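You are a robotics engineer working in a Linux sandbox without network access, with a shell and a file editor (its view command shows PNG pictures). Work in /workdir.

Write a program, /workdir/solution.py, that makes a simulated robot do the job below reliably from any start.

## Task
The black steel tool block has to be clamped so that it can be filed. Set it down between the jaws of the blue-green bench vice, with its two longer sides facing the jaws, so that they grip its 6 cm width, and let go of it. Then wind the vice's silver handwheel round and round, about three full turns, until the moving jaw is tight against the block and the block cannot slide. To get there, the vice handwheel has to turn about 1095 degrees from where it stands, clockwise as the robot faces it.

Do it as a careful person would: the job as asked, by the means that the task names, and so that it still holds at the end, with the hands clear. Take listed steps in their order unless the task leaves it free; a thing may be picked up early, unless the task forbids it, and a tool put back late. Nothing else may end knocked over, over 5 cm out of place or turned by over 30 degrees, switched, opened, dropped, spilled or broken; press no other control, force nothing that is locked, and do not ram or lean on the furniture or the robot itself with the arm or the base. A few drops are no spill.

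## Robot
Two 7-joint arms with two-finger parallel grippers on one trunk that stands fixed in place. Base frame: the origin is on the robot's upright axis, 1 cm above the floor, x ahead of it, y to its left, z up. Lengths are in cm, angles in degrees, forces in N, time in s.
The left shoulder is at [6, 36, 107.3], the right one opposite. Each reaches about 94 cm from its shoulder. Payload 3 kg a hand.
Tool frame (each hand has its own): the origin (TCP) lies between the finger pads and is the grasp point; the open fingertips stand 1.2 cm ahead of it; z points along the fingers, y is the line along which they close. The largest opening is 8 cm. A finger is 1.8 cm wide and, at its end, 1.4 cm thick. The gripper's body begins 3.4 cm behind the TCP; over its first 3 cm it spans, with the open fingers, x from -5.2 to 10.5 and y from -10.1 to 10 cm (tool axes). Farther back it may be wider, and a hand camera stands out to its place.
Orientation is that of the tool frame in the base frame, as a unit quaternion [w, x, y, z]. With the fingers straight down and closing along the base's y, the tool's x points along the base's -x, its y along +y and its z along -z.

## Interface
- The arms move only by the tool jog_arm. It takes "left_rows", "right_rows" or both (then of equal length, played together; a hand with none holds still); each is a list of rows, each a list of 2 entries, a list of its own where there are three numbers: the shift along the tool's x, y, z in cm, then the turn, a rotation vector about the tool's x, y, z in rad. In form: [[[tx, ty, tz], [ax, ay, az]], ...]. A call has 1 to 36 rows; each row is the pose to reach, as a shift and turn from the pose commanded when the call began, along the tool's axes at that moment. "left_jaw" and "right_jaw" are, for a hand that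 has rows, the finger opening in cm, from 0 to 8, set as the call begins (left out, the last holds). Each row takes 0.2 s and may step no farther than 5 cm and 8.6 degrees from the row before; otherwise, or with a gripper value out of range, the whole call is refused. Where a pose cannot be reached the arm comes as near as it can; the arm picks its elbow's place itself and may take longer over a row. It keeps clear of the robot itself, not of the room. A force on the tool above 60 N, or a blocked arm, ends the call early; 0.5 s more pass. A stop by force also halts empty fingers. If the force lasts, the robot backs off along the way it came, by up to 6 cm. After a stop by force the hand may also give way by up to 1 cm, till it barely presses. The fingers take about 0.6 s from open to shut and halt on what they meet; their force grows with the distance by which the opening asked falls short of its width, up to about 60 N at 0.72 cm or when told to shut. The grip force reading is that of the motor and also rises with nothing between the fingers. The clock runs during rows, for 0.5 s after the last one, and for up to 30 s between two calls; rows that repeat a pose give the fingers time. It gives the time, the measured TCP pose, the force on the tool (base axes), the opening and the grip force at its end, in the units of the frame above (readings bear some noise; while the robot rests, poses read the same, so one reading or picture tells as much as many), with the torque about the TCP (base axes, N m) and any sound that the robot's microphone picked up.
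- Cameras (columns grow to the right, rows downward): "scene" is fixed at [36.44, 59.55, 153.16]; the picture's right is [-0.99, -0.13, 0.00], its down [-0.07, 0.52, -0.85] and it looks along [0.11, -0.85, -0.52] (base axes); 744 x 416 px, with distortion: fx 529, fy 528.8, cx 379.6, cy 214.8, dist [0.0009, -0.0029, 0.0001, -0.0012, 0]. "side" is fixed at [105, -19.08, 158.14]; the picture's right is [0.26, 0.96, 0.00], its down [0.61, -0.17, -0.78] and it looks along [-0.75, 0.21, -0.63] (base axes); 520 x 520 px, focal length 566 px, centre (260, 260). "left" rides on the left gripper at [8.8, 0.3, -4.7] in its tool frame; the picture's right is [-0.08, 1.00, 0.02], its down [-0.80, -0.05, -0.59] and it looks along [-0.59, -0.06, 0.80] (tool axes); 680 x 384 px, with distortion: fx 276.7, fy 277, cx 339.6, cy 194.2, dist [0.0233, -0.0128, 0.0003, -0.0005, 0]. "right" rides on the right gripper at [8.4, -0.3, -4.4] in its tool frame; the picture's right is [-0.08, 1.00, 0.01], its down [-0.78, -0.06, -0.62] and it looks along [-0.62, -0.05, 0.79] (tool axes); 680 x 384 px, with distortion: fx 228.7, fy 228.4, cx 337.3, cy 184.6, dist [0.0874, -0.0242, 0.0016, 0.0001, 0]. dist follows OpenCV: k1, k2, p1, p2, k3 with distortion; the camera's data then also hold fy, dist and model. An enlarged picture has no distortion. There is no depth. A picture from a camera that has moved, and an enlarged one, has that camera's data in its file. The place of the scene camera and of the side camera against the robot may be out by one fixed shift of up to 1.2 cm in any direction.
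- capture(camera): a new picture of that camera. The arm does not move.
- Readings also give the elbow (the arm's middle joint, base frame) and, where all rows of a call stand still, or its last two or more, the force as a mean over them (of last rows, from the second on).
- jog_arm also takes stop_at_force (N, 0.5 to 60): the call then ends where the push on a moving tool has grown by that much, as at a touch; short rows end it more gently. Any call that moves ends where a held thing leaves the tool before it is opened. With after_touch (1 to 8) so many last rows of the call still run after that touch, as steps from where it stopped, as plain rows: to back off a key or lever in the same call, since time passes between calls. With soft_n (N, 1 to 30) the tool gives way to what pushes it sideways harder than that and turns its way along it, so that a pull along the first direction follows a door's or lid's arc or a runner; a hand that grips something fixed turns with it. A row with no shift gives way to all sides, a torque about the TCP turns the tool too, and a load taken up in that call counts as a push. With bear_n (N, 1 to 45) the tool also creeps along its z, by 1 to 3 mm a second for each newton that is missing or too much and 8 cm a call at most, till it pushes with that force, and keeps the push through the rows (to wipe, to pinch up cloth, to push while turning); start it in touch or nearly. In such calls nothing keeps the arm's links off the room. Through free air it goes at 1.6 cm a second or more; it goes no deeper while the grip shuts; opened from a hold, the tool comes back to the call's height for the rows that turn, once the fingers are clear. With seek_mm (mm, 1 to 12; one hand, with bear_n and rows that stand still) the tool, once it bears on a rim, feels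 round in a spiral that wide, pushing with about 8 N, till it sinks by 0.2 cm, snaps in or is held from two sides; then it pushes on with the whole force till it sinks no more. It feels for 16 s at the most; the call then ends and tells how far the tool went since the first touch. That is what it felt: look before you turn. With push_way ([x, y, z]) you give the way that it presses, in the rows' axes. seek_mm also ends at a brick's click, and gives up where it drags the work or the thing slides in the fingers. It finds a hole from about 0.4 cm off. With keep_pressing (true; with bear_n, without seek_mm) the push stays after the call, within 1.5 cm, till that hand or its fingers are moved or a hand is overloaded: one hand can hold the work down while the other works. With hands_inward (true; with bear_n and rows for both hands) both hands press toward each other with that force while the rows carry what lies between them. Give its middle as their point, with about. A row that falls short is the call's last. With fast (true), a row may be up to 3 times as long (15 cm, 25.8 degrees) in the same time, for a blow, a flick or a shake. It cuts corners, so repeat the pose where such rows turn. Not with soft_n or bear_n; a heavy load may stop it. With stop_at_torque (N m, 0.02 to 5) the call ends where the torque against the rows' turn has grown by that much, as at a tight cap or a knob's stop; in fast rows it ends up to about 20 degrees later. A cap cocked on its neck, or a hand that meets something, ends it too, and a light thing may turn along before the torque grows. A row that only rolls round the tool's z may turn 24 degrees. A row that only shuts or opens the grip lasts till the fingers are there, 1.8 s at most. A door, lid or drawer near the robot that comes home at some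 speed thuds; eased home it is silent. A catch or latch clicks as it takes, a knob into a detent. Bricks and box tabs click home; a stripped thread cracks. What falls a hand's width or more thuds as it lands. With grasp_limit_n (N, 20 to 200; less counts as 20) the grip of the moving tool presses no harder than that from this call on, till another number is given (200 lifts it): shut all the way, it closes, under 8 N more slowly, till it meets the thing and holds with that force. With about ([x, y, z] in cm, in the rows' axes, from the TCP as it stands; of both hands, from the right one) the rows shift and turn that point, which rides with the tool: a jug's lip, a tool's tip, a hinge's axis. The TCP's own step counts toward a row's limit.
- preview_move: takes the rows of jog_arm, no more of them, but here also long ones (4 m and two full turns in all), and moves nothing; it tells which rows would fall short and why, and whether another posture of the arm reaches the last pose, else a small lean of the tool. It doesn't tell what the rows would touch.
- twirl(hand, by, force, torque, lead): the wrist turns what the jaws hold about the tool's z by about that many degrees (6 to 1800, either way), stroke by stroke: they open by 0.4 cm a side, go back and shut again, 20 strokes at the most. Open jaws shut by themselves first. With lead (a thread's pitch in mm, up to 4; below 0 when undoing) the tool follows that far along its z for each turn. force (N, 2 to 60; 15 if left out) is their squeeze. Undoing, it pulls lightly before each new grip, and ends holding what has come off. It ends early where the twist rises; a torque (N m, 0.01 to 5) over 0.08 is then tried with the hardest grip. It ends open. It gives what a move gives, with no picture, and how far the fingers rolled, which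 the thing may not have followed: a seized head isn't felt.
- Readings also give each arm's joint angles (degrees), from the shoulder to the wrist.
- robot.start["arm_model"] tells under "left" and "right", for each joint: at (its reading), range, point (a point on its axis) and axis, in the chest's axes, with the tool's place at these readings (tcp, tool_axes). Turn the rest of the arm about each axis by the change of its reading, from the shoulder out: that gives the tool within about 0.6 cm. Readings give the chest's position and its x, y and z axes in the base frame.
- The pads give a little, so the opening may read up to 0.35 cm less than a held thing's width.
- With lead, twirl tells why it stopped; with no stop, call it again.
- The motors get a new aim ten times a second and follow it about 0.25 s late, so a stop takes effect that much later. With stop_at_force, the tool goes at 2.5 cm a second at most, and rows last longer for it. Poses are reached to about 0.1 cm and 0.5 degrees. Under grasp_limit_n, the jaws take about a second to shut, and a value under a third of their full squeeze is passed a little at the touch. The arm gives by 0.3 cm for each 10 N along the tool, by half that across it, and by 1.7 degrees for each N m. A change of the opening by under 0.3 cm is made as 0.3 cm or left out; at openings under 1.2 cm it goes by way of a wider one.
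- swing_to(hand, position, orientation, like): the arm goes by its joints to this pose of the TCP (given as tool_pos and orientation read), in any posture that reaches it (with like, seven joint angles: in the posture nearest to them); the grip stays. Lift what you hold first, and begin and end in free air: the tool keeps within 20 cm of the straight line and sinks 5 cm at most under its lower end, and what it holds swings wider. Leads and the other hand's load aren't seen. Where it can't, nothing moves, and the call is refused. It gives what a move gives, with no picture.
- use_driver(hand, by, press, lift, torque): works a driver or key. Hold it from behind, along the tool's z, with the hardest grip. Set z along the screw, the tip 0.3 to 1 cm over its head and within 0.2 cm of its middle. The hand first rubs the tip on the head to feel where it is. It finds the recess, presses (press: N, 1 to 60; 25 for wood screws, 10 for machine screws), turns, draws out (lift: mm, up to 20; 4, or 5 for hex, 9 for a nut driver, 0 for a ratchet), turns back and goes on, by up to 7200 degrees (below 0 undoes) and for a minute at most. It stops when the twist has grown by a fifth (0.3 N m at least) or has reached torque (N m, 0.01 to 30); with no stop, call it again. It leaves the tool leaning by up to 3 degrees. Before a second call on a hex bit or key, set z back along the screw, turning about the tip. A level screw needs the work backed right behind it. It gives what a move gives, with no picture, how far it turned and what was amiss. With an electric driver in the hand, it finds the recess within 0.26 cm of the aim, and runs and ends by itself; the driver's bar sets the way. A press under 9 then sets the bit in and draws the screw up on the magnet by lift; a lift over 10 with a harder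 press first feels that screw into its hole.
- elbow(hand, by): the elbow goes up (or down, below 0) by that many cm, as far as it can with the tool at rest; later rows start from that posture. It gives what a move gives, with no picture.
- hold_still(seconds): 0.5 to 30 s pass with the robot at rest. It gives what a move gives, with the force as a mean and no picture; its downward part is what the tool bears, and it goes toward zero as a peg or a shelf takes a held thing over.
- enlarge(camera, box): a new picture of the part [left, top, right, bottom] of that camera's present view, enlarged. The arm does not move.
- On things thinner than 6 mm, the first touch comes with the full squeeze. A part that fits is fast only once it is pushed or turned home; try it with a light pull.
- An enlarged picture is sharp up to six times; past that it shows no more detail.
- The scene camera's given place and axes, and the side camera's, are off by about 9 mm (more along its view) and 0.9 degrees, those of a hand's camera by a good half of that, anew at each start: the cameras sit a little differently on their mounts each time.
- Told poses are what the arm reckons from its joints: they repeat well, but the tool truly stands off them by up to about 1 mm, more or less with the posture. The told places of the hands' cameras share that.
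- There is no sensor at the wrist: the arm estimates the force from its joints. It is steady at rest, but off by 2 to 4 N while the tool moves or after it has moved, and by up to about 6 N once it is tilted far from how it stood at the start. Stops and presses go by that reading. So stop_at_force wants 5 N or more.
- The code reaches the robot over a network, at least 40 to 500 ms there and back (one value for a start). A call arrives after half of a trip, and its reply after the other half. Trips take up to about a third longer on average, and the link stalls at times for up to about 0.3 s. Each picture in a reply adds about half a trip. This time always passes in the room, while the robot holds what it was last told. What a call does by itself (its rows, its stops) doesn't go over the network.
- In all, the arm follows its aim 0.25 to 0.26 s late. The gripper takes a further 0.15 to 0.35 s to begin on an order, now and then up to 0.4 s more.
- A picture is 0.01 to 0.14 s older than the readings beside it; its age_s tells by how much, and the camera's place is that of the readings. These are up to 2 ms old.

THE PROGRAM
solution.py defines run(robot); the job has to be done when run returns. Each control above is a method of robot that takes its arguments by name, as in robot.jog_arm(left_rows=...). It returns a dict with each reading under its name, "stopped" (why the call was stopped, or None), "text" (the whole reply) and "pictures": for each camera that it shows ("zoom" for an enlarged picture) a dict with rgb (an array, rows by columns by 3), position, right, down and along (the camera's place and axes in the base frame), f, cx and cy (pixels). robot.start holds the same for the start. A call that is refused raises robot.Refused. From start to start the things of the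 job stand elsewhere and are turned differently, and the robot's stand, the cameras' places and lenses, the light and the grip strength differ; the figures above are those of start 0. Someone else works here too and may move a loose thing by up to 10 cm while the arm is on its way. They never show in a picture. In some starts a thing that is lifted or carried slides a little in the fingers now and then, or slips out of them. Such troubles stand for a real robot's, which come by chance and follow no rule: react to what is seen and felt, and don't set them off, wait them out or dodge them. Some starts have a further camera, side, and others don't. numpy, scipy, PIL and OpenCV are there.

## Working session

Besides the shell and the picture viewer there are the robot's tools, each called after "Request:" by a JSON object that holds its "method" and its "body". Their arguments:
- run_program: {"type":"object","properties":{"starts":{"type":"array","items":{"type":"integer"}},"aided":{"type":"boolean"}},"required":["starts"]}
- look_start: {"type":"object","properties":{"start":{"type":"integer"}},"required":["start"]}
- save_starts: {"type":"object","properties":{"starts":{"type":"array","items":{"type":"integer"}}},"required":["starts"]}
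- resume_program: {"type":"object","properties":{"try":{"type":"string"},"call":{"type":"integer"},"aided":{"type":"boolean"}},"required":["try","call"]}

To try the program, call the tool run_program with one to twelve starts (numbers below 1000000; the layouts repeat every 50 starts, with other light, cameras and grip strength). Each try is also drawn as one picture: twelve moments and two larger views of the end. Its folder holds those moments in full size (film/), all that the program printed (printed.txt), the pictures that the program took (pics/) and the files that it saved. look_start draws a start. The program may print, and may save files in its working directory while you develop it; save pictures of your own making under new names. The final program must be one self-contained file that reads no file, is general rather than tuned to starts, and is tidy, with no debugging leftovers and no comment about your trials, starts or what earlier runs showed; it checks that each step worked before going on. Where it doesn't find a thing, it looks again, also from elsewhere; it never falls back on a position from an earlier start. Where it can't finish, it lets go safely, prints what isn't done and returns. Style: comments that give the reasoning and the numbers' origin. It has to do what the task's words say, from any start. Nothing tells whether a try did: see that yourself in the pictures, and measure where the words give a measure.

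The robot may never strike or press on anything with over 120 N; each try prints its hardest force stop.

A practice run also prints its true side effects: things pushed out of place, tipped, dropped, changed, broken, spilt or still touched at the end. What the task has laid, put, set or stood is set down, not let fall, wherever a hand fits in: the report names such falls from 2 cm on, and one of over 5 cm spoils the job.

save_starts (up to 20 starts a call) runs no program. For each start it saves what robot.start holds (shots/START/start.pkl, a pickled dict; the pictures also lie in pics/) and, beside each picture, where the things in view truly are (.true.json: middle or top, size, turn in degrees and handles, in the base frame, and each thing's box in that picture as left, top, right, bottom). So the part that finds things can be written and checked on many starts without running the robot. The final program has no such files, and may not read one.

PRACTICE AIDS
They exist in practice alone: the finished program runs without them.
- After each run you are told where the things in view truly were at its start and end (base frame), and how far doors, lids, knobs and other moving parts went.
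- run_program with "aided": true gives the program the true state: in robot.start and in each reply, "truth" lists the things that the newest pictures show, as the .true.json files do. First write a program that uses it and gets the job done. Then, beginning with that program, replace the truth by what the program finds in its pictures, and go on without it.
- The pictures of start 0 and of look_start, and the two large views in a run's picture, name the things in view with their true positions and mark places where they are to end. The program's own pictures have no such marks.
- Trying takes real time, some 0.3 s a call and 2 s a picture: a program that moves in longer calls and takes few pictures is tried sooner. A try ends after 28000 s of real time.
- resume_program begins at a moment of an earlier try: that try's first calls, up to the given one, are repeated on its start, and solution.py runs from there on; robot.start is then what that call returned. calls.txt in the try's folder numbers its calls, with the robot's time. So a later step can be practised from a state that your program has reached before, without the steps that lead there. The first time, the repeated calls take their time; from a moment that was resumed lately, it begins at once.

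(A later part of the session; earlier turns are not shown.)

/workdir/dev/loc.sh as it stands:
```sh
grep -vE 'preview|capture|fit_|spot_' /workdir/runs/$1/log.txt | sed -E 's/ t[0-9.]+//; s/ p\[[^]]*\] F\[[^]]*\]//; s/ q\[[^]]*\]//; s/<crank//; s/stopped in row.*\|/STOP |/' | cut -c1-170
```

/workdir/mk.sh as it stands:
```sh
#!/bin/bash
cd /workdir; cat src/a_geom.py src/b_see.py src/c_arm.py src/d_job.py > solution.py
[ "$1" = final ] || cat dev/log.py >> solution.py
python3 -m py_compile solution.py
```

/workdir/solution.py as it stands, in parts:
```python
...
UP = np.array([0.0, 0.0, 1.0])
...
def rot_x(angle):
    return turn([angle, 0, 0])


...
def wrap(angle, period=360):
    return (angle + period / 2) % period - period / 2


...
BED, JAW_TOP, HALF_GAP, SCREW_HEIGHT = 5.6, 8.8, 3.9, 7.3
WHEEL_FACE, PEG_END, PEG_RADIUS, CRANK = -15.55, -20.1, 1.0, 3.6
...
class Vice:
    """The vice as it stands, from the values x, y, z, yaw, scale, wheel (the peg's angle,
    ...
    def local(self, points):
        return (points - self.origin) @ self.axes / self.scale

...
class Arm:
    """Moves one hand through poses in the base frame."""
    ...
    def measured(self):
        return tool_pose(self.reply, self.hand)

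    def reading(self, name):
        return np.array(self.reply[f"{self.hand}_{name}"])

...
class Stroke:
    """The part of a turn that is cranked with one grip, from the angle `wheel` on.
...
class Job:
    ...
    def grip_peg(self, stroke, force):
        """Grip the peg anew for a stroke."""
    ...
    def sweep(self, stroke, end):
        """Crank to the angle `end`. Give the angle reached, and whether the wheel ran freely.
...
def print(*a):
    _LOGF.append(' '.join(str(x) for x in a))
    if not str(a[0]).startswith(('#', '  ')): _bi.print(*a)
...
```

Request:
{"method": "run_program", "body": {"starts": [50,53,59,81,82,83,157,125]}}

```text
start 50: the program ran to its end; ended at 317 s after 153 calls; force stops 0; side effects: none; picture: runs/032_start50/film.png
truly, at the start (base frame, cm): tool block middle [67.1, 6.5, 90.2], turned -36.0 degrees; vice jaws top [64.0, -14.5, 92.9], turned -94.0 degrees; vice handwheel middle [48.3, -13.4, 95.1], turned to 0.0 degrees (shut 0.0, open 360.0); blast cabinet door middle [50.3, -63.7, 110.4], turned to 0.0 degrees (shut 0.0, open 110.0); vice jaw middle [58.0, -14.1, 94.7], slid to 0.0 (shut -1.6, open 2.6)
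truly, at the end (base frame, cm): tool block middle [64.9, -14.7, 96.0], turned -94.0 degrees; vice jaws top [64.0, -14.5, 92.9], turned -94.0 degrees; vice handwheel middle [48.3, -13.5, 95.0], turned to 1100.9 degrees (shut 0.0, open 360.0); vice jaw middle [59.9, -14.2, 94.7], slid to 1.9 (shut -1.6, open 2.6); wire brush middle [77.9, 14.3, 89.2], turned -73.0 degrees
truly, parts that move: vice handwheel turns from 0 (shut) to 360 (open) degrees: 0 at the start, 0 to 1101.9 on the way, 1100.9 at the end; blast cabinet door turns from 0 (shut) to 110 (open) degrees: 0 at the start, 0 to 0 on the way, 0 at the end; vice jaw slides from -16 (shut) to 26 (open) mm: 0 at the start, 0 to 19 on the way, 19 at the end; wire wheel brush turns from 0 (shut) to 360 (open) degrees: 0 at the start, 0 to 0 on the way, 0 at the end
The block is clamped; the handwheel has turned 1101 degrees.

start 53: the program ran to its end; ended at 340 s after 198 calls; force stops 0; side effects: none; picture: runs/032_start53/film.png
truly, at the start (base frame, cm): tool block middle [68.8, 17.1, 93.5], turned -35.0 degrees; vice jaws top [71.5, -4.1, 96.2], turned -84.0 degrees; vice handwheel middle [55.6, -5.9, 98.4], turned to 0.0 degrees (shut 0.0, open 360.0); blast cabinet door middle [67.0, -55.7, 114.0], turned to 0.0 degrees (shut 0.0, open 110.0); vice jaw middle [65.5, -4.8, 98.0], slid to 0.0 (shut -1.6, open 2.6); oilstone middle [59.4, 28.4, 91.5], turned -95.0 degrees
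truly, at the end (base frame, cm): tool block middle [72.5, -4.0, 99.3], turned -84.0 degrees; vice jaws top [71.5, -4.1, 96.2], turned -84.0 degrees; vice handwheel middle [55.7, -6.1, 98.4], turned to 1099.9 degrees (shut 0.0, open 360.0); vice jaw middle [67.4, -4.6, 98.0], slid to 1.93 (shut -1.6, open 2.6); wire brush middle [78.9, 22.7, 92.4], turned -78.0 degrees; oilstone middle [59.4, 28.4, 91.5], turned -95.0 degrees; rusty hub middle [92.1, 6.6, 93.1], turned 179.0 degrees
truly, parts that move: vice handwheel turns from 0 (shut) to 360 (open) degrees: 0 at the start, 0 to 1100.3 on the way, 1099.9 at the end; blast cabinet door turns from 0 (shut) to 110 (open) degrees: 0 at the start, 0 to 0 on the way, 0 at the end; vice jaw slides from -16 (shut) to 26 (open) mm: 0 at the start, 0 to 19.3 on the way, 19.3 at the end; finishing bench right drawer slides from 0 (shut) to 391 (open) mm: 0 at the start, 0 to 0 on the way, 0 at the end; wire wheel brush turns from 0 (shut) to 360 (open) degrees: 0 at the start, 0 to 0 on the way, 0 at the end
Looking again, since the block is not between the fingers.
Looking again, since the block is not between the fingers.
Looking again, since the block is not between the fingers.
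The block is clamped; the handwheel has turned 1100 degrees.

start 59: the program ran to its end; ended at 344 s after 183 calls; force stops 0; side effects: none; picture: runs/032_start59/film.png
truly, at the start (base frame, cm): tool block middle [55.6, 6.1, 94.5], turned 1.0 degrees; vice jaws top [65.3, -5.8, 97.3], turned -85.0 degrees; vice handwheel middle [49.1, -7.2, 99.5], turned to -0.0 degrees (shut 0.0, open 360.0); blast cabinet door middle [59.3, -58.0, 115.3], turned to 0.0 degrees (shut 0.0, open 110.0); vice jaw middle [59.1, -6.3, 99.1], slid to -0.0 (shut -1.6, open 2.7); oilstone middle [56.4, 28.3, 92.5], turned -111.0 degrees
truly, at the end (base frame, cm): tool block middle [66.2, -5.7, 100.5], turned 95.0 degrees; vice jaws top [65.3, -5.8, 97.3], turned -85.0 degrees; vice handwheel middle [49.1, -7.3, 99.5], turned to 1099.5 degrees (shut 0.0, open 360.0); vice jaw middle [61.0, -6.1, 99.1], slid to 1.95 (shut -1.6, open 2.7); blast cabinet door middle [59.3, -58.0, 115.3], turned to 0.0 degrees (shut 0.0, open 110.0); wire brush middle [69.7, 23.6, 93.4], turned -73.0 degrees; oilstone middle [56.4, 28.3, 92.5], turned -111.0 degrees
truly, parts that move: vice handwheel turns from 0 (shut) to 360 (open) degrees: -0 at the start, -0.6 to 1099.9 on the way, 1099.5 at the end; blast cabinet door turns from 0 (shut) to 110 (open) degrees: 0 at the start, 0 to 0 on the way, 0 at the end; vice jaw slides from -16 (shut) to 27 (open) mm: -0 at the start, -0 to 19.5 on the way, 19.5 at the end
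Looking again, since the block is not between the fingers.
Looking again, since the block is not between the fingers.
The block is clamped; the handwheel has turned 1100 degrees.

start 81: the program ran to its end; ended at 258 s after 154 calls; force stops 0; side effects: none; picture: runs/032_start81/film.png
truly, at the start (base frame, cm): tool block middle [75.2, 17.1, 90.3], turned -153.0 degrees; vice jaws top [74.0, -7.8, 93.0], turned -88.0 degrees; vice handwheel middle [58.3, -8.5, 95.1], turned to 0.0 degrees (shut 0.0, open 360.0); blast cabinet door middle [66.0, -58.2, 110.5], turned to 0.0 degrees (shut 0.0, open 110.0); vice jaw middle [68.0, -8.0, 94.7], slid to 0.0 (shut -1.6, open 2.6)
truly, at the end (base frame, cm): tool block middle [74.9, -7.7, 96.1], turned 92.0 degrees; vice jaws top [74.0, -7.8, 93.0], turned -88.0 degrees; vice handwheel middle [58.3, -8.6, 95.1], turned to 1100.2 degrees (shut 0.0, open 360.0); vice jaw middle [69.9, -8.0, 94.7], slid to 1.9 (shut -1.6, open 2.6); oilstone middle [65.0, 15.1, 88.3], turned -79.0 degrees; wire brush middle [85.7, 19.3, 89.3], turned -90.0 degrees; blast cabinet door middle [66.0, -58.2, 110.5], turned to 0.0 degrees (shut 0.0, open 110.0)
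truly, parts that move: vice handwheel turns from 0 (shut) to 360 (open) degrees: 0 at the start, 0 to 1100.5 on the way, 1100.2 at the end; blast cabinet door turns from 0 (shut) to 110 (open) degrees: 0 at the start, 0 to 0 on the way, 0 at the end; vice jaw slides from -16 (shut) to 26 (open) mm: 0 at the start, 0 to 19 on the way, 19 at the end; finishing bench right drawer slides from 0 (shut) to 385 (open) mm: 0 at the start, 0 to 0 on the way, 0 at the end; wire wheel brush turns from 0 (shut) to 360 (open) degrees: 0 at the start, 0 to 0 on the way, 0 at the end; wire wheel motor switch turns from 0 (shut) to 90 (open) degrees: 0 at the start, 0 to 0 on the way, 0 at the end
The block is clamped; the handwheel has turned 1100 degrees.

start 82: the program ran to its end; ended at 277 s after 156 calls; force stops 0; side effects: none; picture: runs/032_start82/film.png
truly, at the start (base frame, cm): tool block middle [61.3, 1.7, 91.8], turned -116.0 degrees; vice jaws top [69.8, -21.5, 94.5], turned -95.0 degrees; vice handwheel middle [54.1, -20.0, 96.6], turned to -0.0 degrees (shut 0.0, open 360.0); vice jaw middle [63.8, -20.9, 96.2], slid to -0.0 (shut -1.6, open 2.6); oilstone middle [68.0, 10.2, 89.8], turned -48.0 degrees; blast cabinet door middle [55.0, -70.3, 111.9], turned to 0.0 degrees (shut 0.0, open 110.0)
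truly, at the end (base frame, cm): tool block middle [70.7, -21.5, 97.6], turned -95.0 degrees; vice jaws top [69.8, -21.5, 94.5], turned -95.0 degrees; vice handwheel middle [54.1, -20.2, 96.6], turned to 1100.2 degrees (shut 0.0, open 360.0); vice jaw middle [65.7, -21.1, 96.2], slid to 1.9 (shut -1.6, open 2.6); blast cabinet door middle [55.0, -70.3, 111.9], turned to 0.0 degrees (shut 0.0, open 110.0); wire brush middle [78.1, 7.4, 90.7], turned -92.0 degrees; oilstone middle [68.0, 10.2, 89.8], turned -48.0 degrees
truly, parts that move: vice handwheel turns from 0 (shut) to 360 (open) degrees: -0 at the start, -0 to 1100.6 on the way, 1100.2 at the end; vice jaw slides from -16 (shut) to 26 (open) mm: -0 at the start, -0 to 19 on the way, 19 at the end; blast cabinet door turns from 0 (shut) to 110 (open) degrees: 0 at the start, 0 to 0 on the way, 0 at the end; finishing bench right drawer slides from 0 (shut) to 385 (open) mm: 0 at the start, 0 to 0 on the way, 0 at the end; wire wheel brush turns from 0 (shut) to 360 (open) degrees: 0 at the start, 0 to 0 on the way, 0 at the end
The block is clamped; the handwheel has turned 1100 degrees.

start 83: the program ran to its end; ended at 268 s after 155 calls; force stops 0; side effects: none; picture: runs/032_start83/film.png
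truly, at the start (base frame, cm): tool block middle [56.4, 17.3, 90.2], turned 178.0 degrees; vice jaws top [70.2, -7.2, 92.9], turned -85.0 degrees; vice handwheel middle [54.6, -8.5, 95.1], turned to -0.0 degrees (shut 0.0, open 360.0); vice jaw middle [64.2, -7.7, 94.7], slid to -0.0 (shut -1.5, open 2.6); oilstone middle [63.7, 28.6, 88.3], turned -88.0 degrees
truly, at the end (base frame, cm): tool block middle [71.1, -7.1, 96.0], turned 95.0 degrees; vice jaws top [70.2, -7.2, 92.9], turned -85.0 degrees; vice handwheel middle [54.6, -8.7, 95.0], turned to 1100.6 degrees (shut 0.0, open 360.0); vice jaw middle [66.1, -7.5, 94.7], slid to 1.89 (shut -1.5, open 2.6); blast cabinet door middle [64.3, -57.6, 110.3], turned to 0.0 degrees (shut 0.0, open 110.0); wire brush middle [75.6, 22.8, 89.2], turned -121.0 degrees; rusty hub middle [90.0, 6.7, 89.9], turned 175.0 degrees; oilstone middle [63.7, 28.6, 88.3], turned -88.0 degrees
truly, parts that move: vice handwheel turns from 0 (shut) to 360 (open) degrees: -0 at the start, -0 to 1101 on the way, 1100.6 at the end; vice jaw slides from -15 (shut) to 26 (open) mm: -0 at the start, -0 to 18.9 on the way, 18.9 at the end; wire wheel brush turns from 0 (shut) to 360 (open) degrees: 0 at the start, 0 to 0 on the way, 0 at the end; blast cabinet door turns from 0 (shut) to 110 (open) degrees: 0 at the start, 0 to 0 on the way, 0 at the end
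The block is clamped; the handwheel has turned 1101 degrees.

start 157: the program ran to its end; ended at 270 s after 214 calls; force stops 0; side effects: none; picture: runs/032_start157/film.png
truly, at the start (base frame, cm): tool block middle [43.2, -42.6, 93.8], turned -30.0 degrees; vice jaws top [35.0, -66.3, 96.6], turned -139.0 degrees; vice handwheel middle [24.3, -54.0, 98.8], turned to -0.0 degrees (shut 0.0, open 360.0); vice jaw middle [30.9, -61.6, 98.4], slid to -0.0 (shut -1.6, open 2.7); wire brush middle [59.8, -55.4, 92.8], turned -173.0 degrees; oilstone middle [59.5, -40.2, 91.8], turned -147.0 degrees
truly, at the end (base frame, cm): tool block middle [35.6, -67.0, 99.8], turned 41.0 degrees; vice jaws top [35.0, -66.3, 96.6], turned -139.0 degrees; vice handwheel middle [24.2, -54.1, 98.8], turned to 1099.9 degrees (shut 0.0, open 360.0); vice jaw middle [32.2, -63.1, 98.4], slid to 1.96 (shut -1.6, open 2.7); wire brush middle [59.8, -55.4, 92.8], turned -173.0 degrees; oilstone middle [59.5, -40.2, 91.8], turned -147.0 degrees
truly, parts that move: vice handwheel turns from 0 (shut) to 360 (open) degrees: -0 at the start, -0 to 1100 on the way, 1099.9 at the end; vice jaw slides from -16 (shut) to 27 (open) mm: -0 at the start, -0 to 19.6 on the way, 19.6 at the end; finishing bench right drawer slides from 0 (shut) to 399 (open) mm: 0 at the start, 0 to 0 on the way, 0 at the end
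The block is clamped; the handwheel has turned 1101 degrees.

start 125: the program ran to its end; ended at 430 s after 231 calls; force stops 0; side effects: none; picture: runs/032_start125/film.png
truly, at the start (base frame, cm): tool block middle [64.5, 4.9, 92.6], turned -96.0 degrees; vice jaws top [72.3, -13.7, 95.3], turned -88.0 degrees; vice handwheel middle [56.3, -14.1, 97.5], turned to -0.0 degrees (shut 0.0, open 360.0); vice jaw middle [66.2, -13.9, 97.1], slid to -0.0 (shut -1.6, open 2.6); oilstone middle [67.3, 19.8, 90.6], turned -105.0 degrees; blast cabinet door middle [63.4, -64.9, 113.1], turned to 0.0 degrees (shut 0.0, open 110.0)
truly, at the end (base frame, cm): tool block middle [73.3, -13.7, 98.5], turned -88.0 degrees; vice jaws top [72.3, -13.7, 95.3], turned -88.0 degrees; vice handwheel middle [56.3, -14.3, 97.5], turned to 1099.8 degrees (shut 0.0, open 360.0); vice jaw middle [68.1, -13.8, 97.1], slid to 1.93 (shut -1.6, open 2.6); blast cabinet door middle [63.4, -64.9, 113.1], turned to 0.0 degrees (shut 0.0, open 110.0); wire brush middle [83.9, 12.1, 91.5], turned -115.0 degrees; oilstone middle [67.3, 19.8, 90.6], turned -105.0 degrees
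truly, parts that move: vice handwheel turns from 0 (shut) to 360 (open) degrees: -0 at the start, -0 to 1099.9 on the way, 1099.8 at the end; vice jaw slides from -16 (shut) to 26 (open) mm: -0 at the start, -0 to 19.3 on the way, 19.3 at the end; blast cabinet door turns from 0 (shut) to 110 (open) degrees: 0 at the start, 0 to 0 on the way, 0 at the end; wire wheel brush turns from 0 (shut) to 360 (open) degrees: 0 at the start, 0 to 0 on the way, 0 at the end
Looking again, since the block is not where it was.
Looking again, since the block is not between the fingers.
Looking again, since the block is not between the fingers.
Looking again, since the peg is not between the fingers.
The block is clamped; the handwheel has turned 1100 degrees.
```

```bash
cd /workdir && bash dev/loc.sh 032_start125 | grep -n "peg is not" ; bash dev/loc.sh 032_start125 | awk '/approach_wheel/ {f=1} f' | head -120
```

```text
147:Looking again, since the peg is not between the fingers.
#90 travel<approach_wheel l n12 w4.51/0.0 |loc[-18.36, -0.03, 9.03] d[0.04, -0.03, 0.03] a0.3 Fv[2.0, 0.0, 1.0]
    approach_wheel [0, 45]
#92 move l n11 w4.51/0.1 |loc[-18.38, -0.03, 4.03] d[0.02, -0.03, 0.03] a0.3 Fv[2.0, -0.0, 0.0]
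#93 grip_peg l n1 w3.3/0.1 |loc[-18.38, -0.03, 4.04] d[0.0, 0.0, 0.01] a0.0 Fv[2.0, -0.0, -1.0]
#94 move<grip_peg l n1 w3.3/0.1 |loc[-18.37, -0.02, 3.79] d[0.03, -0.02, 0.05] a0.3 Fv[2.0, -0.0, 0.0]
#95 grip<grip_peg l n1 w2.11/17.9 |loc[-18.37, -0.01, 3.79] d[0.03, -0.01, 0.04] a0.3 Fv[2.0, -1.0, 0.0]
#96 sweep l n6 w2.09/21.9 |loc[-18.35, -1.73, 3.71] d[0.05, 0.28, 0.05] a0.5 Fv[-3.0, 9.0, 2.0]
    sweep [32.02, np.True_]
#97 grip_peg l n1 w3.3/0.0 |loc[-18.35, -1.74, 3.7] d[-0.0, -0.01, -0.01] a0.3 Fv[1.0, 1.0, 1.0]
#98 move<grip_peg l n1 w3.3/0.0 |loc[-18.36, -1.74, 3.51] d[0.04, 0.02, 0.03] a0.2 Fv[1.0, -0.0, 1.0]
#99 grip<grip_peg l n1 w2.09/17.5 |loc[-18.36, -1.74, 3.53] d[0.04, 0.02, 0.05] a0.2 Fv[1.0, -0.0, 1.0]
#100 sweep l n12 w2.07/17.2 |loc[-18.38, -3.45, -1.13] d[0.02, -0.39, 0.41] a0.5 Fv[8.0, -11.0, 6.0]
    sweep [106.02, np.True_]
#101 grip_peg l n1 w3.28/0.0 |loc[-18.38, -3.45, -1.14] d[0.0, 0.0, -0.01] a0.0 Fv[3.0, -1.0, 1.0]
#102 move<grip_peg l n1 w3.28/0.1 |loc[-18.38, -3.19, -0.28] d[0.02, -0.0, -0.07] a0.1 Fv[4.0, -1.0, -2.0]
#103 grip<grip_peg l n1 w2.07/18.1 |loc[-18.41, -3.46, -0.18] d[-0.01, -0.28, 0.04] a0.1 Fv[6.0, -9.0, -1.0]
#104 sweep l n8 w2.11/18.4 |loc[-18.48, -1.66, -3.2] d[-0.09, -0.39, 0.25] a0.1 Fv[3.0, -11.0, 3.0]
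    sweep [151.02, np.True_]
#105 grip_peg l n1 w3.3/0.0 |loc[-18.48, -1.65, -3.19] d[0.0, 0.01, 0.01] a0.0 Fv[3.0, -2.0, 0.0]
#106 move<grip_peg l n1 w3.3/0.1 |loc[-18.36, -1.63, -2.27] d[0.04, -0.02, -0.03] a0.1 Fv[3.0, -1.0, -0.0]
#107 grip<grip_peg l n1 w2.09/18.0 |loc[-18.36, -1.65, -2.27] d[0.04, -0.04, -0.03] a0.2 Fv[3.0, -1.0, 0.0]
#108 sweep l n10 w2.11/22.8 |loc[-18.42, 1.71, -3.1] d[-0.03, -0.3, 0.02] a0.5 Fv[4.0, -10.0, -1.0]
    sweep [212.02, np.True_]
#109 grip_peg l n1 w3.3/0.0 |loc[-18.41, 1.73, -3.06] d[0.02, 0.02, 0.04] a0.1 Fv[2.0, -2.0, -1.0]
#110 move<grip_peg l n1 w3.3/0.0 |loc[-18.4, 1.71, -2.69] d[0.0, -0.05, -0.01] a0.5 Fv[3.0, -1.0, -1.0]
#111 grip<grip_peg l n1 w2.11/18.2 |loc[-18.39, 1.71, -2.68] d[0.01, -0.05, 0.0] a0.4 Fv[2.0, -0.0, -1.0]
#112 sweep l n12 w1.8/19.6 |loc[-18.23, 3.58, 2.31] d[0.18, 0.54, -0.01] a0.8 Fv[1.0, 10.0, -1.0]
    sweep [290.02, np.True_]
#113 grip_peg l n1 w3.3/0.0 |loc[-18.23, 3.58, 2.32] d[0.0, 0.0, 0.01] a0.2 Fv[3.0, -1.0, 0.0]
#114 move<grip_peg l n1 w3.3/0.2 |loc[-18.37, 3.1, 1.33] d[0.03, -0.01, 0.04] a0.3 Fv[2.0, 0.0, 1.0]
#115 grip<grip_peg l n1 w2.07/17.3 |loc[-18.27, 3.59, 1.26] d[0.14, 0.5, -0.03] a0.6 Fv[1.0, 11.0, 0.0]
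#116 sweep l n7 w2.07/20.1 |loc[-18.19, 1.87, 4.42] d[0.22, 0.61, 0.24] a1.0 Fv[1.0, 13.0, 6.0]
    sweep [333.02, np.True_]
#117 grip_peg l n1 w3.37/0.0 |loc[-18.16, 1.93, 4.44] d[0.03, 0.06, 0.02] a0.1 Fv[3.0, -2.0, -1.0]
#118 move<grip_peg l n1 w3.37/0.1 |loc[-18.37, 1.52, 3.14] d[0.03, 0.02, 0.03] a0.4 Fv[4.0, -1.0, 0.0]
#119 grip<grip_peg l n1 w2.09/17.9 |loc[-18.3, 1.74, 3.16] d[0.1, 0.25, 0.05] a0.3 Fv[2.0, 5.0, 0.0]
#120 sweep l n10 w2.09/21.7 |loc[-18.29, -1.71, 3.96] d[0.11, 0.31, 0.07] a0.8 Fv[3.0, 8.0, 3.0]
    sweep [391.02, np.True_]
#121 grip_peg l n1 w3.3/0.1 |loc[-18.3, -1.71, 3.95] d[-0.01, 0.0, -0.01] a0.0 Fv[2.0, -0.0, 1.0]
#122 move<grip_peg l n1 w3.3/0.1 |loc[-18.36, -1.71, 3.54] d[0.04, -0.0, 0.05] a0.2 Fv[3.0, -0.0, 1.0]
#123 grip<grip_peg l n1 w2.09/18.2 |loc[-18.37, -1.71, 3.54] d[0.03, -0.0, 0.05] a0.2 Fv[3.0, -1.0, 1.0]
#124 sweep l n12 w2.07/17.9 |loc[-18.4, -3.45, -1.09] d[0.0, -0.39, 0.45] a0.2 Fv[4.0, -11.0, 7.0]
    sweep [466.02, np.True_]
#125 grip_peg l n1 w3.37/0.1 |loc[-18.39, -3.43, -1.01] d[0.01, 0.02, 0.09] a0.0 Fv[2.0, -0.0, 0.0]
#126 move<grip_peg l n1 w3.37/0.0 |loc[-18.41, -3.13, -0.24] d[-0.01, 0.07, -0.02] a0.2 Fv[3.0, -0.0, -1.0]
#127 grip<grip_peg l n1 w2.07/17.5 |loc[-18.46, -3.44, -0.12] d[-0.07, -0.27, 0.1] a0.3 Fv[5.0, -8.0, 0.0]
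#128 sweep l n8 w2.09/17.9 |loc[-18.56, -1.7, -3.19] d[-0.17, -0.43, 0.26] a0.4 Fv[4.0, -11.0, 3.0]
    sweep [510.02, np.True_]
#129 grip_peg l n1 w3.3/0.0 |loc[-18.56, -1.69, -3.18] d[0.0, 0.01, 0.01] a0.3 Fv[3.0, -1.0, 0.0]
#130 move<grip_peg l n1 w3.3/0.0 |loc[-18.39, -1.69, -2.21] d[0.01, -0.04, -0.0] a0.2 Fv[2.0, -0.0, -1.0]
#131 grip<grip_peg l n1 w2.09/18.1 |loc[-18.37, -1.7, -2.18] d[0.03, -0.05, 0.03] a0.2 Fv[4.0, -4.0, -1.0]
#132 sweep l n10 w2.11/18.9 |loc[-18.41, 1.73, -3.08] d[-0.02, -0.28, 0.05] a0.3 Fv[6.0, -9.0, 0.0]
    sweep [572.02, np.True_]
#133 grip_peg l n1 w3.3/0.0 |loc[-18.41, 1.75, -3.07] d[0.0, 0.02, 0.01] a0.1 Fv[4.0, -1.0, 0.0]
#134 move<grip_peg l n1 w3.3/0.1 |loc[-18.41, 1.77, -2.7] d[-0.01, 0.01, -0.02] a0.4 Fv[4.0, -0.0, -1.0]
#135 grip<grip_peg l n1 w2.11/18.4 |loc[-18.37, 1.74, -2.63] d[0.03, -0.02, 0.05] a0.2 Fv[3.0, 0.0, 0.0]
#136 sweep l n12 w1.8/18.0 |loc[-18.22, 3.56, 2.34] d[0.19, 0.52, 0.03] a0.8 Fv[0.0, 10.0, -1.0]
    sweep [651.02, np.True_]
#137 grip_peg l n1 w3.3/0.1 |loc[-18.2, 3.57, 2.4] d[0.02, 0.01, 0.06] a0.0 Fv[3.0, 0.0, -1.0]
#138 move<grip_peg l n1 w3.3/0.0 |loc[-18.37, 3.05, 1.41] d[0.03, -0.05, 0.05] a0.1 Fv[3.0, -1.0, -1.0]
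#139 grip<grip_peg l n1 w2.07/17.6 |loc[-18.3, 3.57, 1.36] d[0.11, 0.51, 0.0] a0.4 Fv[-1.0, 11.0, -1.0]
#140 sweep l n7 w1.97/17.5 |loc[-18.26, 1.86, 4.63] d[0.15, 0.59, 0.48] a0.6 Fv[0.0, 13.0, 11.0]
    sweep [695.02, np.True_]
#141 grip_peg l n1 w3.37/0.1 |loc[-18.22, 1.82, 4.63] d[0.04, -0.04, 0.0] a0.2 Fv[3.0, -1.0, 1.0]
#142 move<grip_peg l n1 w3.37/0.1 |loc[-18.36, 1.42, 3.27] d[0.05, 0.02, 0.08] a0.2 Fv[4.0, -1.0, 0.0]
#143 grip<grip_peg l n1 w2.11/18.0 |loc[-18.3, 1.62, 3.3] d[0.11, 0.23, 0.11] a0.4 Fv[4.0, 5.0, 2.0]
#144 sweep l n9 w2.09/21.4 |loc[-18.27, -1.71, 3.99] d[0.14, 0.31, 0.11] a0.7 Fv[3.0, 7.0, 3.0]
    sweep [751.02, np.True_]
#145 grip_peg l n1 w3.3/0.1 |loc[-18.27, -1.69, 4.04] d[0.0, 0.02, 0.05] a0.2 Fv[3.0, -1.0, 1.0]
#146 move<grip_peg l n1 w3.3/0.1 |loc[-18.37, -1.71, 3.53] d[0.03, -0.0, 0.04] a0.2 Fv[3.0, -0.0, 1.0]
#147 grip<grip_peg l n1 w2.09/18.2 |loc[-18.37, -1.72, 3.56] d[0.03, -0.01, 0.07] a0.1 Fv[2.0, -1.0, 1.0]
#148 sweep l n12 w2.07/17.6 |loc[-18.39, -3.47, -1.11] d[0.01, -0.41, 0.43] a0.3 Fv[7.0, -12.0, 5.0]
    sweep [826.02, np.True_]
#149 grip_peg l n1 w3.37/0.2 |loc[-18.37, -3.47, -1.06] d[0.02, -0.0, 0.06] a0.0 Fv[2.0, -1.0, 0.0]
#150 move<grip_peg l n1 w3.37/0.0 |loc[-18.38, -3.2, -0.23] d[0.02, -0.01, -0.01] a0.3 Fv[3.0, -1.0, -1.0]
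#151 grip<grip_peg l n1 w2.07/17.6 |loc[-18.42, -3.45, -0.15] d[-0.02, -0.28, 0.07] a0.2 Fv[4.0, -9.0, -1.0]
#152 sweep l n8 w2.09/18.9 |loc[-18.52, -1.73, -3.21] d[-0.13, -0.46, 0.23] a0.3 Fv[4.0, -12.0, 1.0]
    sweep [870.02, np.True_]
#153 grip_peg l n1 w3.3/0.1 |loc[-18.52, -1.71, -3.21] d[0.0, 0.02, 0.0] a0.0 Fv[2.0, -1.0, 0.0]
#154 move<grip_peg l n1 w3.3/0.0 |loc[-18.36, -1.68, -2.2] d[0.04, -0.02, 0.01] a0.2 Fv[3.0, -1.0, 0.0]
#155 grip<grip_peg l n1 w2.09/17.5 |loc[-18.36, -1.7, -2.18] d[0.04, -0.05, 0.03] a0.4 Fv[4.0, -4.0, 0.0]
#156 sweep l n10 w2.11/18.1 |loc[-18.41, 1.74, -3.07] d[-0.01, -0.27, 0.06] a0.3 Fv[5.0, -10.0, -2.0]
    sweep [933.02, np.True_]
#157 grip_peg l n1 w3.3/0.0 |loc[-18.4, 1.75, -2.99] d[0.01, 0.01, 0.09] a0.0 Fv[3.0, -1.0, 0.0]
#158 move<grip_peg l n1 w3.3/0.2 |loc[-18.41, 1.83, -2.64] d[-0.01, 0.03, 0.02] a0.3 Fv[4.0, -1.0, -0.0]
#159 grip<grip_peg l n1 w2.09/17.9 |loc[-18.41, 1.8, -2.61] d[-0.01, -0.0, 0.05] a0.3 Fv[4.0, -1.0, -0.0]
#160 sweep l n12 w0.0/27.2 STOP |loc[-18.21, 3.32, 2.72] d[0.2, 0.25, 0.43] a0.3 Fv[3.0, -2.0, 0.0]
#161 move<leave_wheel l n1 w0.0/27.4 |loc[-18.11, 3.37, 2.68] d[0.01, 0.13, -0.05] a0.0 Fv[3.0, -2.0, 0.0]
#162 move<leave_wheel l n1 w0.0/27.3 |loc[-18.01, 3.27, 2.68] d[0.01, 0.08, -0.06] a0.0 Fv[2.0, -1.0, 1.0]
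#163 move<leave_wheel l n1 w0.0/27.0 |loc[-18.01, 3.27, 2.69] d[-0.07, 0.12, -0.07] a0.0 Fv[2.0, -1.0, 1.0]
#164 grip<leave_wheel l n1 w4.51/0.1 |loc[-17.97, 3.24, 2.69] d[-0.02, 0.09, -0.07] a0.1 Fv[3.0, -1.0, 1.0]
#165 move<leave_wheel l n7 w4.51/0.0 |loc[-17.98, 3.2, 8.94] d[-0.04, 0.04, -0.07] a0.1 Fv[3.0, -1.0, -1.0]
#167 travel<look_at l n18 w8.01/0.0 |loc[-11.55, 3.31, 17.0] d[-0.05, 0.11, -0.02] a0.1 Fv[2.0, -0.0, -1.0]
#170 travel<look_at l n16 w8.01/0.0 |loc[-16.95, -2.86, 15.63] d[-0.03, 0.0, -0.01] a0.2 Fv[3.0, -1.0, -1.0]
#173 travel<look_at l n10 w8.01/0.0 |loc[-14.3, 2.25, 16.64] d[0.06, 0.08, -0.05] a0.3 Fv[2.0, 0.0, 1.0]
    read_wheel_and_jaw [72.313, -13.684, 89.44, 1.612, 1.061, -81.976, 1.626]
Looking again, since the peg is not between the fingers.
    plan_winding [['left', 30, 45], ['left', 0, 60], ['left', 0, 30], ['left', 60, 45]]
#176 travel<park r n4 w6.1/0.1 |loc[-36.59, -35.53, 28.4] d[-0.02, 0.04, 0.03] a0.4 Fv[2.0, -2.0, 2.0]
#178 travel<look_at l n8 w8.01/0.2 |loc[-11.5, 3.26, 16.9] d[0.01, 0.05, -0.13] a0.3 Fv[-1.0, 1.0, -1.0]
#181 travel<look_at l n16 w8.01/0.1 |loc[-16.88, -2.9, 15.66] d[0.05, -0.04, 0.04] a0.4 Fv[1.0, 1.0, -0.0]
#184 travel<look_at l n10 w8.01/0.1 |loc[-14.31, 2.18, 16.74] d[0.04, 0.01, 0.07] a0.3 Fv[-0.0, -0.0, 0.0]
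    read_wheel_and_jaw [72.3, -13.678, 89.444, 1.608, 1.062, -83.123, 1.623]
#187 travel<approach_wheel l n11 w4.51/0.0 |loc[-18.38, -1.68, 9.52] d[0.02, -0.05, 0.08] a0.3 Fv[2.0, -2.0, 1.0]
    approach_wheel [30, 45]
#189 move l n22 w4.51/0.1 |loc[-18.38, 3.31, 0.85] d[0.02, -0.07, 0.08] a0.5 Fv[2.0, -2.0, 1.0]
#190 grip_peg l n1 w3.5/0.1 |loc[-18.35, 3.2, 0.95] d[0.03, -0.12, 0.1] a0.6 Fv[2.0, -2.0, 0.0]
#191 move<grip_peg l n1 w3.5/0.1 |loc[-18.37, 3.22, 0.47] d[0.03, -0.1, 0.12] a0.3 Fv[3.0, -2.0, 1.0]
#192 grip<grip_peg l n1 w2.11/17.5 |loc[-18.33, 3.45, 0.48] d[0.08, 0.15, 0.13] a0.3 Fv[2.0, 3.0, 3.0]
#193 sweep l n7 w2.09/20.8 |loc[-18.33, 1.96, 3.31] d[0.07, 0.43, -0.15] a1.1 Fv[-2.0, 12.0, -2.0]
    sweep [-43.12, np.True_]
#194 grip_peg l n1 w3.3/0.0 |loc[-18.33, 1.86, 3.43] d[0.01, -0.11, 0.13] a0.5 Fv[3.0, -1.0, -1.0]
#195 move<grip_peg l n1 w3.3/0.0 |loc[-18.36, 2.19, 2.62] d[0.04, -0.03, 0.11] a0.5 Fv[3.0, -2.0, -0.0]
#196 grip<grip_peg l n1 w2.11/17.5 |loc[-18.35, 2.33, 2.68] d[0.05, 0.12, 0.17] a0.2 Fv[0.0, 5.0, 3.0]
#197 sweep l n6 w2.07/21.5 |loc[-18.32, 0.08, 4.05] d[0.09, 0.19, -0.03] a0.3 Fv[0.0, 6.0, -3.0]
    sweep [-8.12, np.True_]
#198 grip_peg l n1 w3.28/0.0 |loc[-18.3, -0.01, 4.14] d[0.02, -0.09, 0.09] a0.0 Fv[2.0, 0.0, -1.0]
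#199 move<grip_peg l n1 w3.28/0.1 |loc[-18.35, 0.44, 3.44] d[0.06, -0.02, 0.14] a0.3 Fv[2.0, -1.0, 0.0]
#200 grip<grip_peg l n1 w2.07/28.0 |loc[-18.35, 0.43, 3.46] d[0.06, -0.03, 0.16] a0.3 Fv[2.0, -1.0, 0.0]
#201 move<press_on l n1 w2.07/27.8 |loc[-18.35, 0.4, 3.46] d[0.06, 0.22, 0.05] a0.3 Fv[-2.0, 6.0, -1.0]
```

```bash
cd /workdir && ls dev; cat dev/exp_regrip.py; for f in dev/exp_*.py; do echo "== $f"; head -30 $f; done | head -150; grep -n "fit_vice\|read_wheel" runs/032_start125/log.txt | head -20
```

```text
base.py
brief.py
cam.py
ed.py
exp_drop.py
exp_head.py
exp_pad.py
exp_regrip.py
exp_stroke.py
fit0.py
kin.py
loc.sh
log.py
rec.py
slide.py
slips.py
src_v1
src_v2
src_v3
src_v4
t_blk.py
t_dims.py
t_kin.py
t_peg.py
t_peg2.py
t_plan.py
t_see.py
t_w7.py

def _W(job):
    T = {t['name']: t for t in job.robot._r.capture(camera=job.arm.hand).get('truth', [])}
    return T.get('vice handwheel', {}).get('now', np.nan)
def _grip_peg(self, stroke, force):
    arm = self.arm
    F0 = arm.reading('force') @ self.vice.axes
    arm.follow([arm.measured], jaw=2 * PEG_RADIUS * self.vice.scale + 1.2)
    b = _W(self)
    arm.move(stroke.pose(stroke.begin))
    idle = arm.reading("force")
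    arm.grip(0, grasp_limit_n=float(force))
    c = _W(self)
    print(f"  RG est {stroke.begin:.0f} ({(stroke.begin - stroke.roll) % 360:.0f}) true-est: open {b - stroke.begin:.1f} grip {c - stroke.begin:.1f} Fend {np.round(F0 - idle @ self.vice.axes)} Fgrip {np.round((arm.reading('force') - idle) @ self.vice.axes)} w {arm.reading('gripper_width')}")
    self.check_peg()
Job.grip_peg = _grip_peg
== dev/exp_drop.py

_carry = Job.carry
_DROPS = []
def _drop_carry(self, block, flipped):
    if _DROPS: return _carry(self, block, flipped)
    _DROPS.append(1)
    arm, vice = self.arm, self.vice
    Y = YS[int(abs(self.robot.start['pictures']['scene']['f']) * 10) % len(YS)]
    tr = arm.travel; n = []
    def travel(goal, v, **k):
        n.append(1)
        if len(n) == 2:
            goal = goal[0] + vice.scale * Y * vice.axes[:, 1], goal[1]
            arm.move(goal); print('DROP at', Y); arm.grip(4.6); arm.travel = tr
        else: tr(goal, v, **k)
    arm.travel = travel
    try: return _carry(self, block, flipped)
    finally: arm.travel = tr
Job.carry = _drop_carry
if STOP:
    _lb = Job.locate_block
    def _locate(self, views):
        if not _DROPS: return _lb(self, views)
        for sw, p in SURVEY:
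            with suppress(Setback): self.look_at((0, 10, 3), sw, p)
        raise KeyboardInterrupt
    Job.locate_block = _locate
    _r2 = run
    def run(robot):
        try: _r2(robot)
== dev/exp_head.py
import numpy as np
class V:
    def __init__(s,v): s.o=np.array(v[:3]); s.R=Rz(v[3]); s.s=v[4]
    def pose(s,wheel,roll=0,lean=45,off=(0,0),along=-18.4):
        ac=Rx(wheel)@(3.6*UP)+Rx(roll)@np.array([0,off[0],off[1]])
        return s.o+s.s*s.R@(ac+[along,0,7.3]), s.R@Rx(roll)@Ry(lean-90)@DOWN
    def rel(s,p): return (p-s.o)@s.R-s.s*np.array([-18.4,0,7.3])
def rep(a,v,tag,robot=None):
    p,R=a.meas(); l=a.last; h=a.h; q=v.rel(p)
    w=None
    if robot: w=truth(robot.capture(camera=h)).get('vice handwheel',{}).get('now')
    extra='' if w is None else f"true {w} pegoff {np.round((q-v.s*Rx(w)@(3.6*UP))[1:],2)}"
    print(tag,f"ang {np.degrees(np.arctan2(-q[1],q[2]))%360:.1f} r {np.hypot(q[1],q[2]):.2f} err",np.round((p-a.p)@v.R,2),'F',np.round(np.array(l[h+'_force'])@v.R,0),'w',l[h+'_gripper_width'],l[h+'_gripper_force'],extra)
== dev/exp_pad.py

def run(robot):
    v = Vice(VALUES)
    arm = Arm.__new__(Arm); arm.robot, arm.hand, arm.side, arm.reply = robot, 'left', 1, robot.start
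    arm.pose = arm.measured
    class L: shoulder = np.array([6, 36, 107.3])
    arm.linkage = L
    for lean in (45, 60, 30):
        arm.move(peg_grasp(v, 0, 0, lean, 0))
        out = []
        for off in (-1.5, -1.25, -1.0, -0.75, -0.5, 0, 0.75, 1.0, 1.25, 1.5, 1.75):
            arm.move(peg_grasp(v, 0, 0, lean, off), 1.0)
            w = arm.grip(0, grasp_limit_n=20)
            q = v.local(arm.measured[0])[2] - SCREW_HEIGHT - CRANK
            out.append(f"{off}:{q:.2f} w{w}")
            arm.grip(3.4)
        print(lean, ' | '.join(out))
== dev/exp_regrip.py

def _W(job):
    T = {t['name']: t for t in job.robot._r.capture(camera=job.arm.hand).get('truth', [])}
    return T.get('vice handwheel', {}).get('now', np.nan)
def _grip_peg(self, stroke, force):
    arm = self.arm
    F0 = arm.reading('force') @ self.vice.axes
    arm.follow([arm.measured], jaw=2 * PEG_RADIUS * self.vice.scale + 1.2)
    b = _W(self)
    arm.move(stroke.pose(stroke.begin))
    idle = arm.reading("force")
    arm.grip(0, grasp_limit_n=float(force))
    c = _W(self)
    print(f"  RG est {stroke.begin:.0f} ({(stroke.begin - stroke.roll) % 360:.0f}) true-est: open {b - stroke.begin:.1f} grip {c - stroke.begin:.1f} Fend {np.round(F0 - idle @ self.vice.axes)} Fgrip {np.round((arm.reading('force') - idle) @ self.vice.axes)} w {arm.reading('gripper_width')}")
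    self.check_peg()
Job.grip_peg = _grip_peg
== dev/exp_stroke.py

def run(robot):
    v = Vice([34.916, -66.39, 90.635, -49.177, 1.074, 0, 0])
    arm = Arm.__new__(Arm); arm.robot, arm.hand, arm.side, arm.reply = robot, 'left', 1, robot.start
    st = Stroke(v, 265.76, -120, 60); arm.pose = st.pose(st.begin)
    def rep(tag):
        T = {t['name']: t for t in robot.capture(camera='left').get('truth', [])}
        w = T.get('vice handwheel', {}).get('now', np.nan)
        q = v.local(arm.measured[0]) - [0, 0, SCREW_HEIGHT]
        off = rot_x(120) @ (q - rot_x(w if w == w else 0) @ (CRANK * UP))
        print(tag, 'true', w, 'off(close,side)', np.round(off[1:], 2), 'F(ax,close,side)', np.round(rot_x(120) @ (arm.reading('force') @ v.axes)), arm.reading('gripper_width'), arm.reading('gripper_force'))
    rep('begin')
    for a in np.linspace(st.begin, st.end + 7, 14)[1:]:
        arm.follow([st.pose(a)]); rep(f'{a:.0f}')
1:    fit_vice [72.601, -13.852, 89.439, 1.624, 1.057, 0.0, 0.0]
2:    read_wheel_and_jaw [72.601, -13.852, 89.439, 1.624, 1.057, -0.095, -0.039]
7:    fit_vice [72.369, -13.66, 89.072, 1.662, 1.063, -0.095, -0.039]
9:    fit_vice [72.337, -13.712, 89.077, 1.52, 1.063, -0.095, -0.039]
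11:    fit_vice [72.333, -13.715, 89.33, 1.516, 1.062, -0.095, -0.039]
81:    fit_vice [72.326, -13.711, 89.325, 1.57, 1.06, -0.095, -0.039]
83:    fit_vice [72.321, -13.693, 89.422, 1.595, 1.061, -0.095, -0.039]
85:    fit_vice [72.32, -13.69, 89.414, 1.596, 1.061, -0.095, -0.039]
86:    read_wheel_and_jaw [72.32, -13.69, 89.414, 1.596, 1.061, 0.024, -0.035]
181:    fit_vice [72.318, -13.689, 89.415, 1.599, 1.061, 0.024, -0.035]
183:    fit_vice [72.315, -13.683, 89.447, 1.61, 1.061, 0.024, -0.035]
185:    fit_vice [72.313, -13.684, 89.44, 1.612, 1.061, 0.024, -0.035]
186:    read_wheel_and_jaw [72.313, -13.684, 89.44, 1.612, 1.061, -81.976, 1.626]
192:    fit_vice [72.309, -13.686, 89.447, 1.593, 1.062, -81.976, 1.626]
194:    fit_vice [72.3, -13.677, 89.441, 1.608, 1.062, -81.976, 1.626]
196:    fit_vice [72.3, -13.678, 89.444, 1.608, 1.062, -81.976, 1.626]
197:    read_wheel_and_jaw [72.3, -13.678, 89.444, 1.608, 1.062, -83.123, 1.623]
239:    fit_vice [72.3, -13.679, 89.437, 1.612, 1.062, -83.123, 1.623]
241:    fit_vice [72.297, -13.676, 89.448, 1.619, 1.062, -83.123, 1.623]
243:    fit_vice [72.297, -13.675, 89.446, 1.625, 1.062, -83.123, 1.623]
```

```bash
cd /workdir && cat > dev/exp_lag.py <<'E'

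def run(robot):
    v = Vice(VALUES)
    arm = Arm.__new__(Arm); arm.robot, arm.hand, arm.side, arm.reply = robot, 'left', 1, robot.start
    arm.pose = arm.measured
    class L: shoulder = np.array([6, 36, 107.3])
    arm.linkage = L
    job = Job.__new__(Job); job.arm, job.vice, job.robot = arm, v, robot
    def W():
        T = {t['name']: t for t in robot.capture(camera='left').get('truth', [])}
        return T.get('vice handwheel', {}).get('now', np.nan)
    wheel = 0
    for k, (force, inward, bias) in enumerate(SETTINGS):
        print('SETTING', force, inward, bias)
        while wheel < 360 * (k + 1) - 40:
            st = Stroke(v, wheel, ROLL, LEAN); st.INWARD = inward
            mid = (st.begin + st.end) / 2 - ROLL
            st.middle += bias * max(-np.sin(np.radians(mid)), 0)
            fr = abs(wrap(mid - 67, 180)) < 20
            job.grip_peg(st, force if fr else 20)
            wheel, free = job.sweep(st, st.end)
            if fr or abs(wrap(mid - 127, 180)) < 20:
                w = W(); q = v.local(arm.measured[0]) - [0, 0, SCREW_HEIGHT]
                off = rot_x(-ROLL) @ (q - rot_x(w if w == w else 0) @ (CRANK * UP))
                print(f"  at {(wheel - ROLL) % 360:.0f} true-est {w - wheel:.1f} off {np.round(off[1:], 2)} F {np.round(rot_x(-ROLL) @ (arm.reading('force') @ v.axes))} w {arm.reading('gripper_width')}")
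E
./mk.sh final; cat >> solution.py <<'E'
VALUES = [72.32, -13.69, 89.414, 1.596, 1.061, 0.024, -0.035]; ROLL, LEAN = 0, 45
SETTINGS = [(20, 0.3, 0.35), (32, 0.3, 0.35), (45, 0.3, 0.35)]
E
cat dev/exp_lag.py >> solution.py; grep -n "^92\b\|^ *92[ .:]" runs/032_start125/calls.txt | head
```

```text
92:92 171.8 s jog_arm
```

Request:
{"method": "resume_program", "body": {"try": "032_start125", "call": 92, "aided": true}}

```text
start 125: the program ran to its end; ended at 307 s after 84 calls; force stops 0; side effects: vice screw is still touched; picture: runs/033_start125/film.png
truly, at the start (base frame, cm): tool block middle [64.5, 4.9, 92.6], turned -96.0 degrees; vice jaws top [72.3, -13.7, 95.3], turned -88.0 degrees; vice handwheel middle [56.3, -14.1, 97.5], turned to -0.0 degrees (shut 0.0, open 360.0); vice jaw middle [66.2, -13.9, 97.1], slid to -0.0 (shut -1.6, open 2.6); oilstone middle [67.3, 19.8, 90.6], turned -105.0 degrees; blast cabinet door middle [63.4, -64.9, 113.1], turned to 0.0 degrees (shut 0.0, open 110.0)
truly, at the end (base frame, cm): tool block middle [73.2, -13.7, 98.5], turned -88.0 degrees; vice jaws top [72.3, -13.7, 95.3], turned -88.0 degrees; vice handwheel middle [56.3, -13.9, 97.4], turned to 1050.7 degrees (shut 0.0, open 360.0); vice jaw middle [68.0, -13.8, 97.1], slid to 1.85 (shut -1.6, open 2.6); blast cabinet door middle [63.4, -64.9, 113.1], turned to 0.0 degrees (shut 0.0, open 110.0); oilstone middle [67.3, 19.8, 90.6], turned -105.0 degrees; wire brush middle [83.9, 12.1, 91.5], turned -115.0 degrees; finishing bench right drawer middle [79.7, 6.6, 76.1], slid to 0.0 (shut 0.0, open 39.3)
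truly, parts that move: vice handwheel turns from 0 (shut) to 360 (open) degrees: -0 at the start, -0 to 1050.7 on the way, 1050.7 at the end; vice jaw slides from -16 (shut) to 26 (open) mm: -0 at the start, -0 to 18.5 on the way, 18.5 at the end; blast cabinet door turns from 0 (shut) to 110 (open) degrees: 0 at the start, 0 to 0 on the way, 0 at the end; finishing bench right drawer slides from 0 (shut) to 393 (open) mm: 0 at the start, 0 to 0 on the way, 0 at the end; wire wheel brush turns from 0 (shut) to 360 (open) degrees: 0 at the start, 0 to 0 on the way, 0 at the end
SETTING 20 0.3 0.35
  at 107 true-est -6.3 off [ 0.07 -0.53] F [  9. -13.   4.] w 2.07
  at 152 true-est -0.7 off [ 0.07 -0.19] F [  4. -13.   1.] w 2.11
  at 287 true-est -4.4 off [0.01 0.93] F [-2.  9. -7.] w 2.07
  at 330 true-est 1.3 off [0.03 0.62] F [ 1. 10. -4.] w 2.09
SETTING 32 0.3 0.35
  at 106 true-est -7.7 off [ 0.08 -0.55] F [  9. -14.   7.] w 2.07
  at 151 true-est -1.4 off [ 0.07 -0.19] F [  4. -14.   0.] w 2.09
  at 288 true-est -7.3 off [0.01 1.12] F [-3. 10. -7.] w 2.06
  at 331 true-est -1.3 off [0.03 0.8 ] F [ 1. 13. -1.] w 2.07
SETTING 45 0.3 0.35
  at 105 true-est -7.6 off [ 0.07 -0.6 ] F [ 10. -12.   6.] w 2.09
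  at 151 true-est -1.8 off [ 0.08 -0.22] F [  5. -15.   2.] w 2.09
  at 287 true-est -6.3 off [0.02 1.06] F [-1. 11. -5.] w 2.06
  at 331 true-est -0.3 off [0.02 0.75] F [ 2. 10.  0.] w 2.09
```

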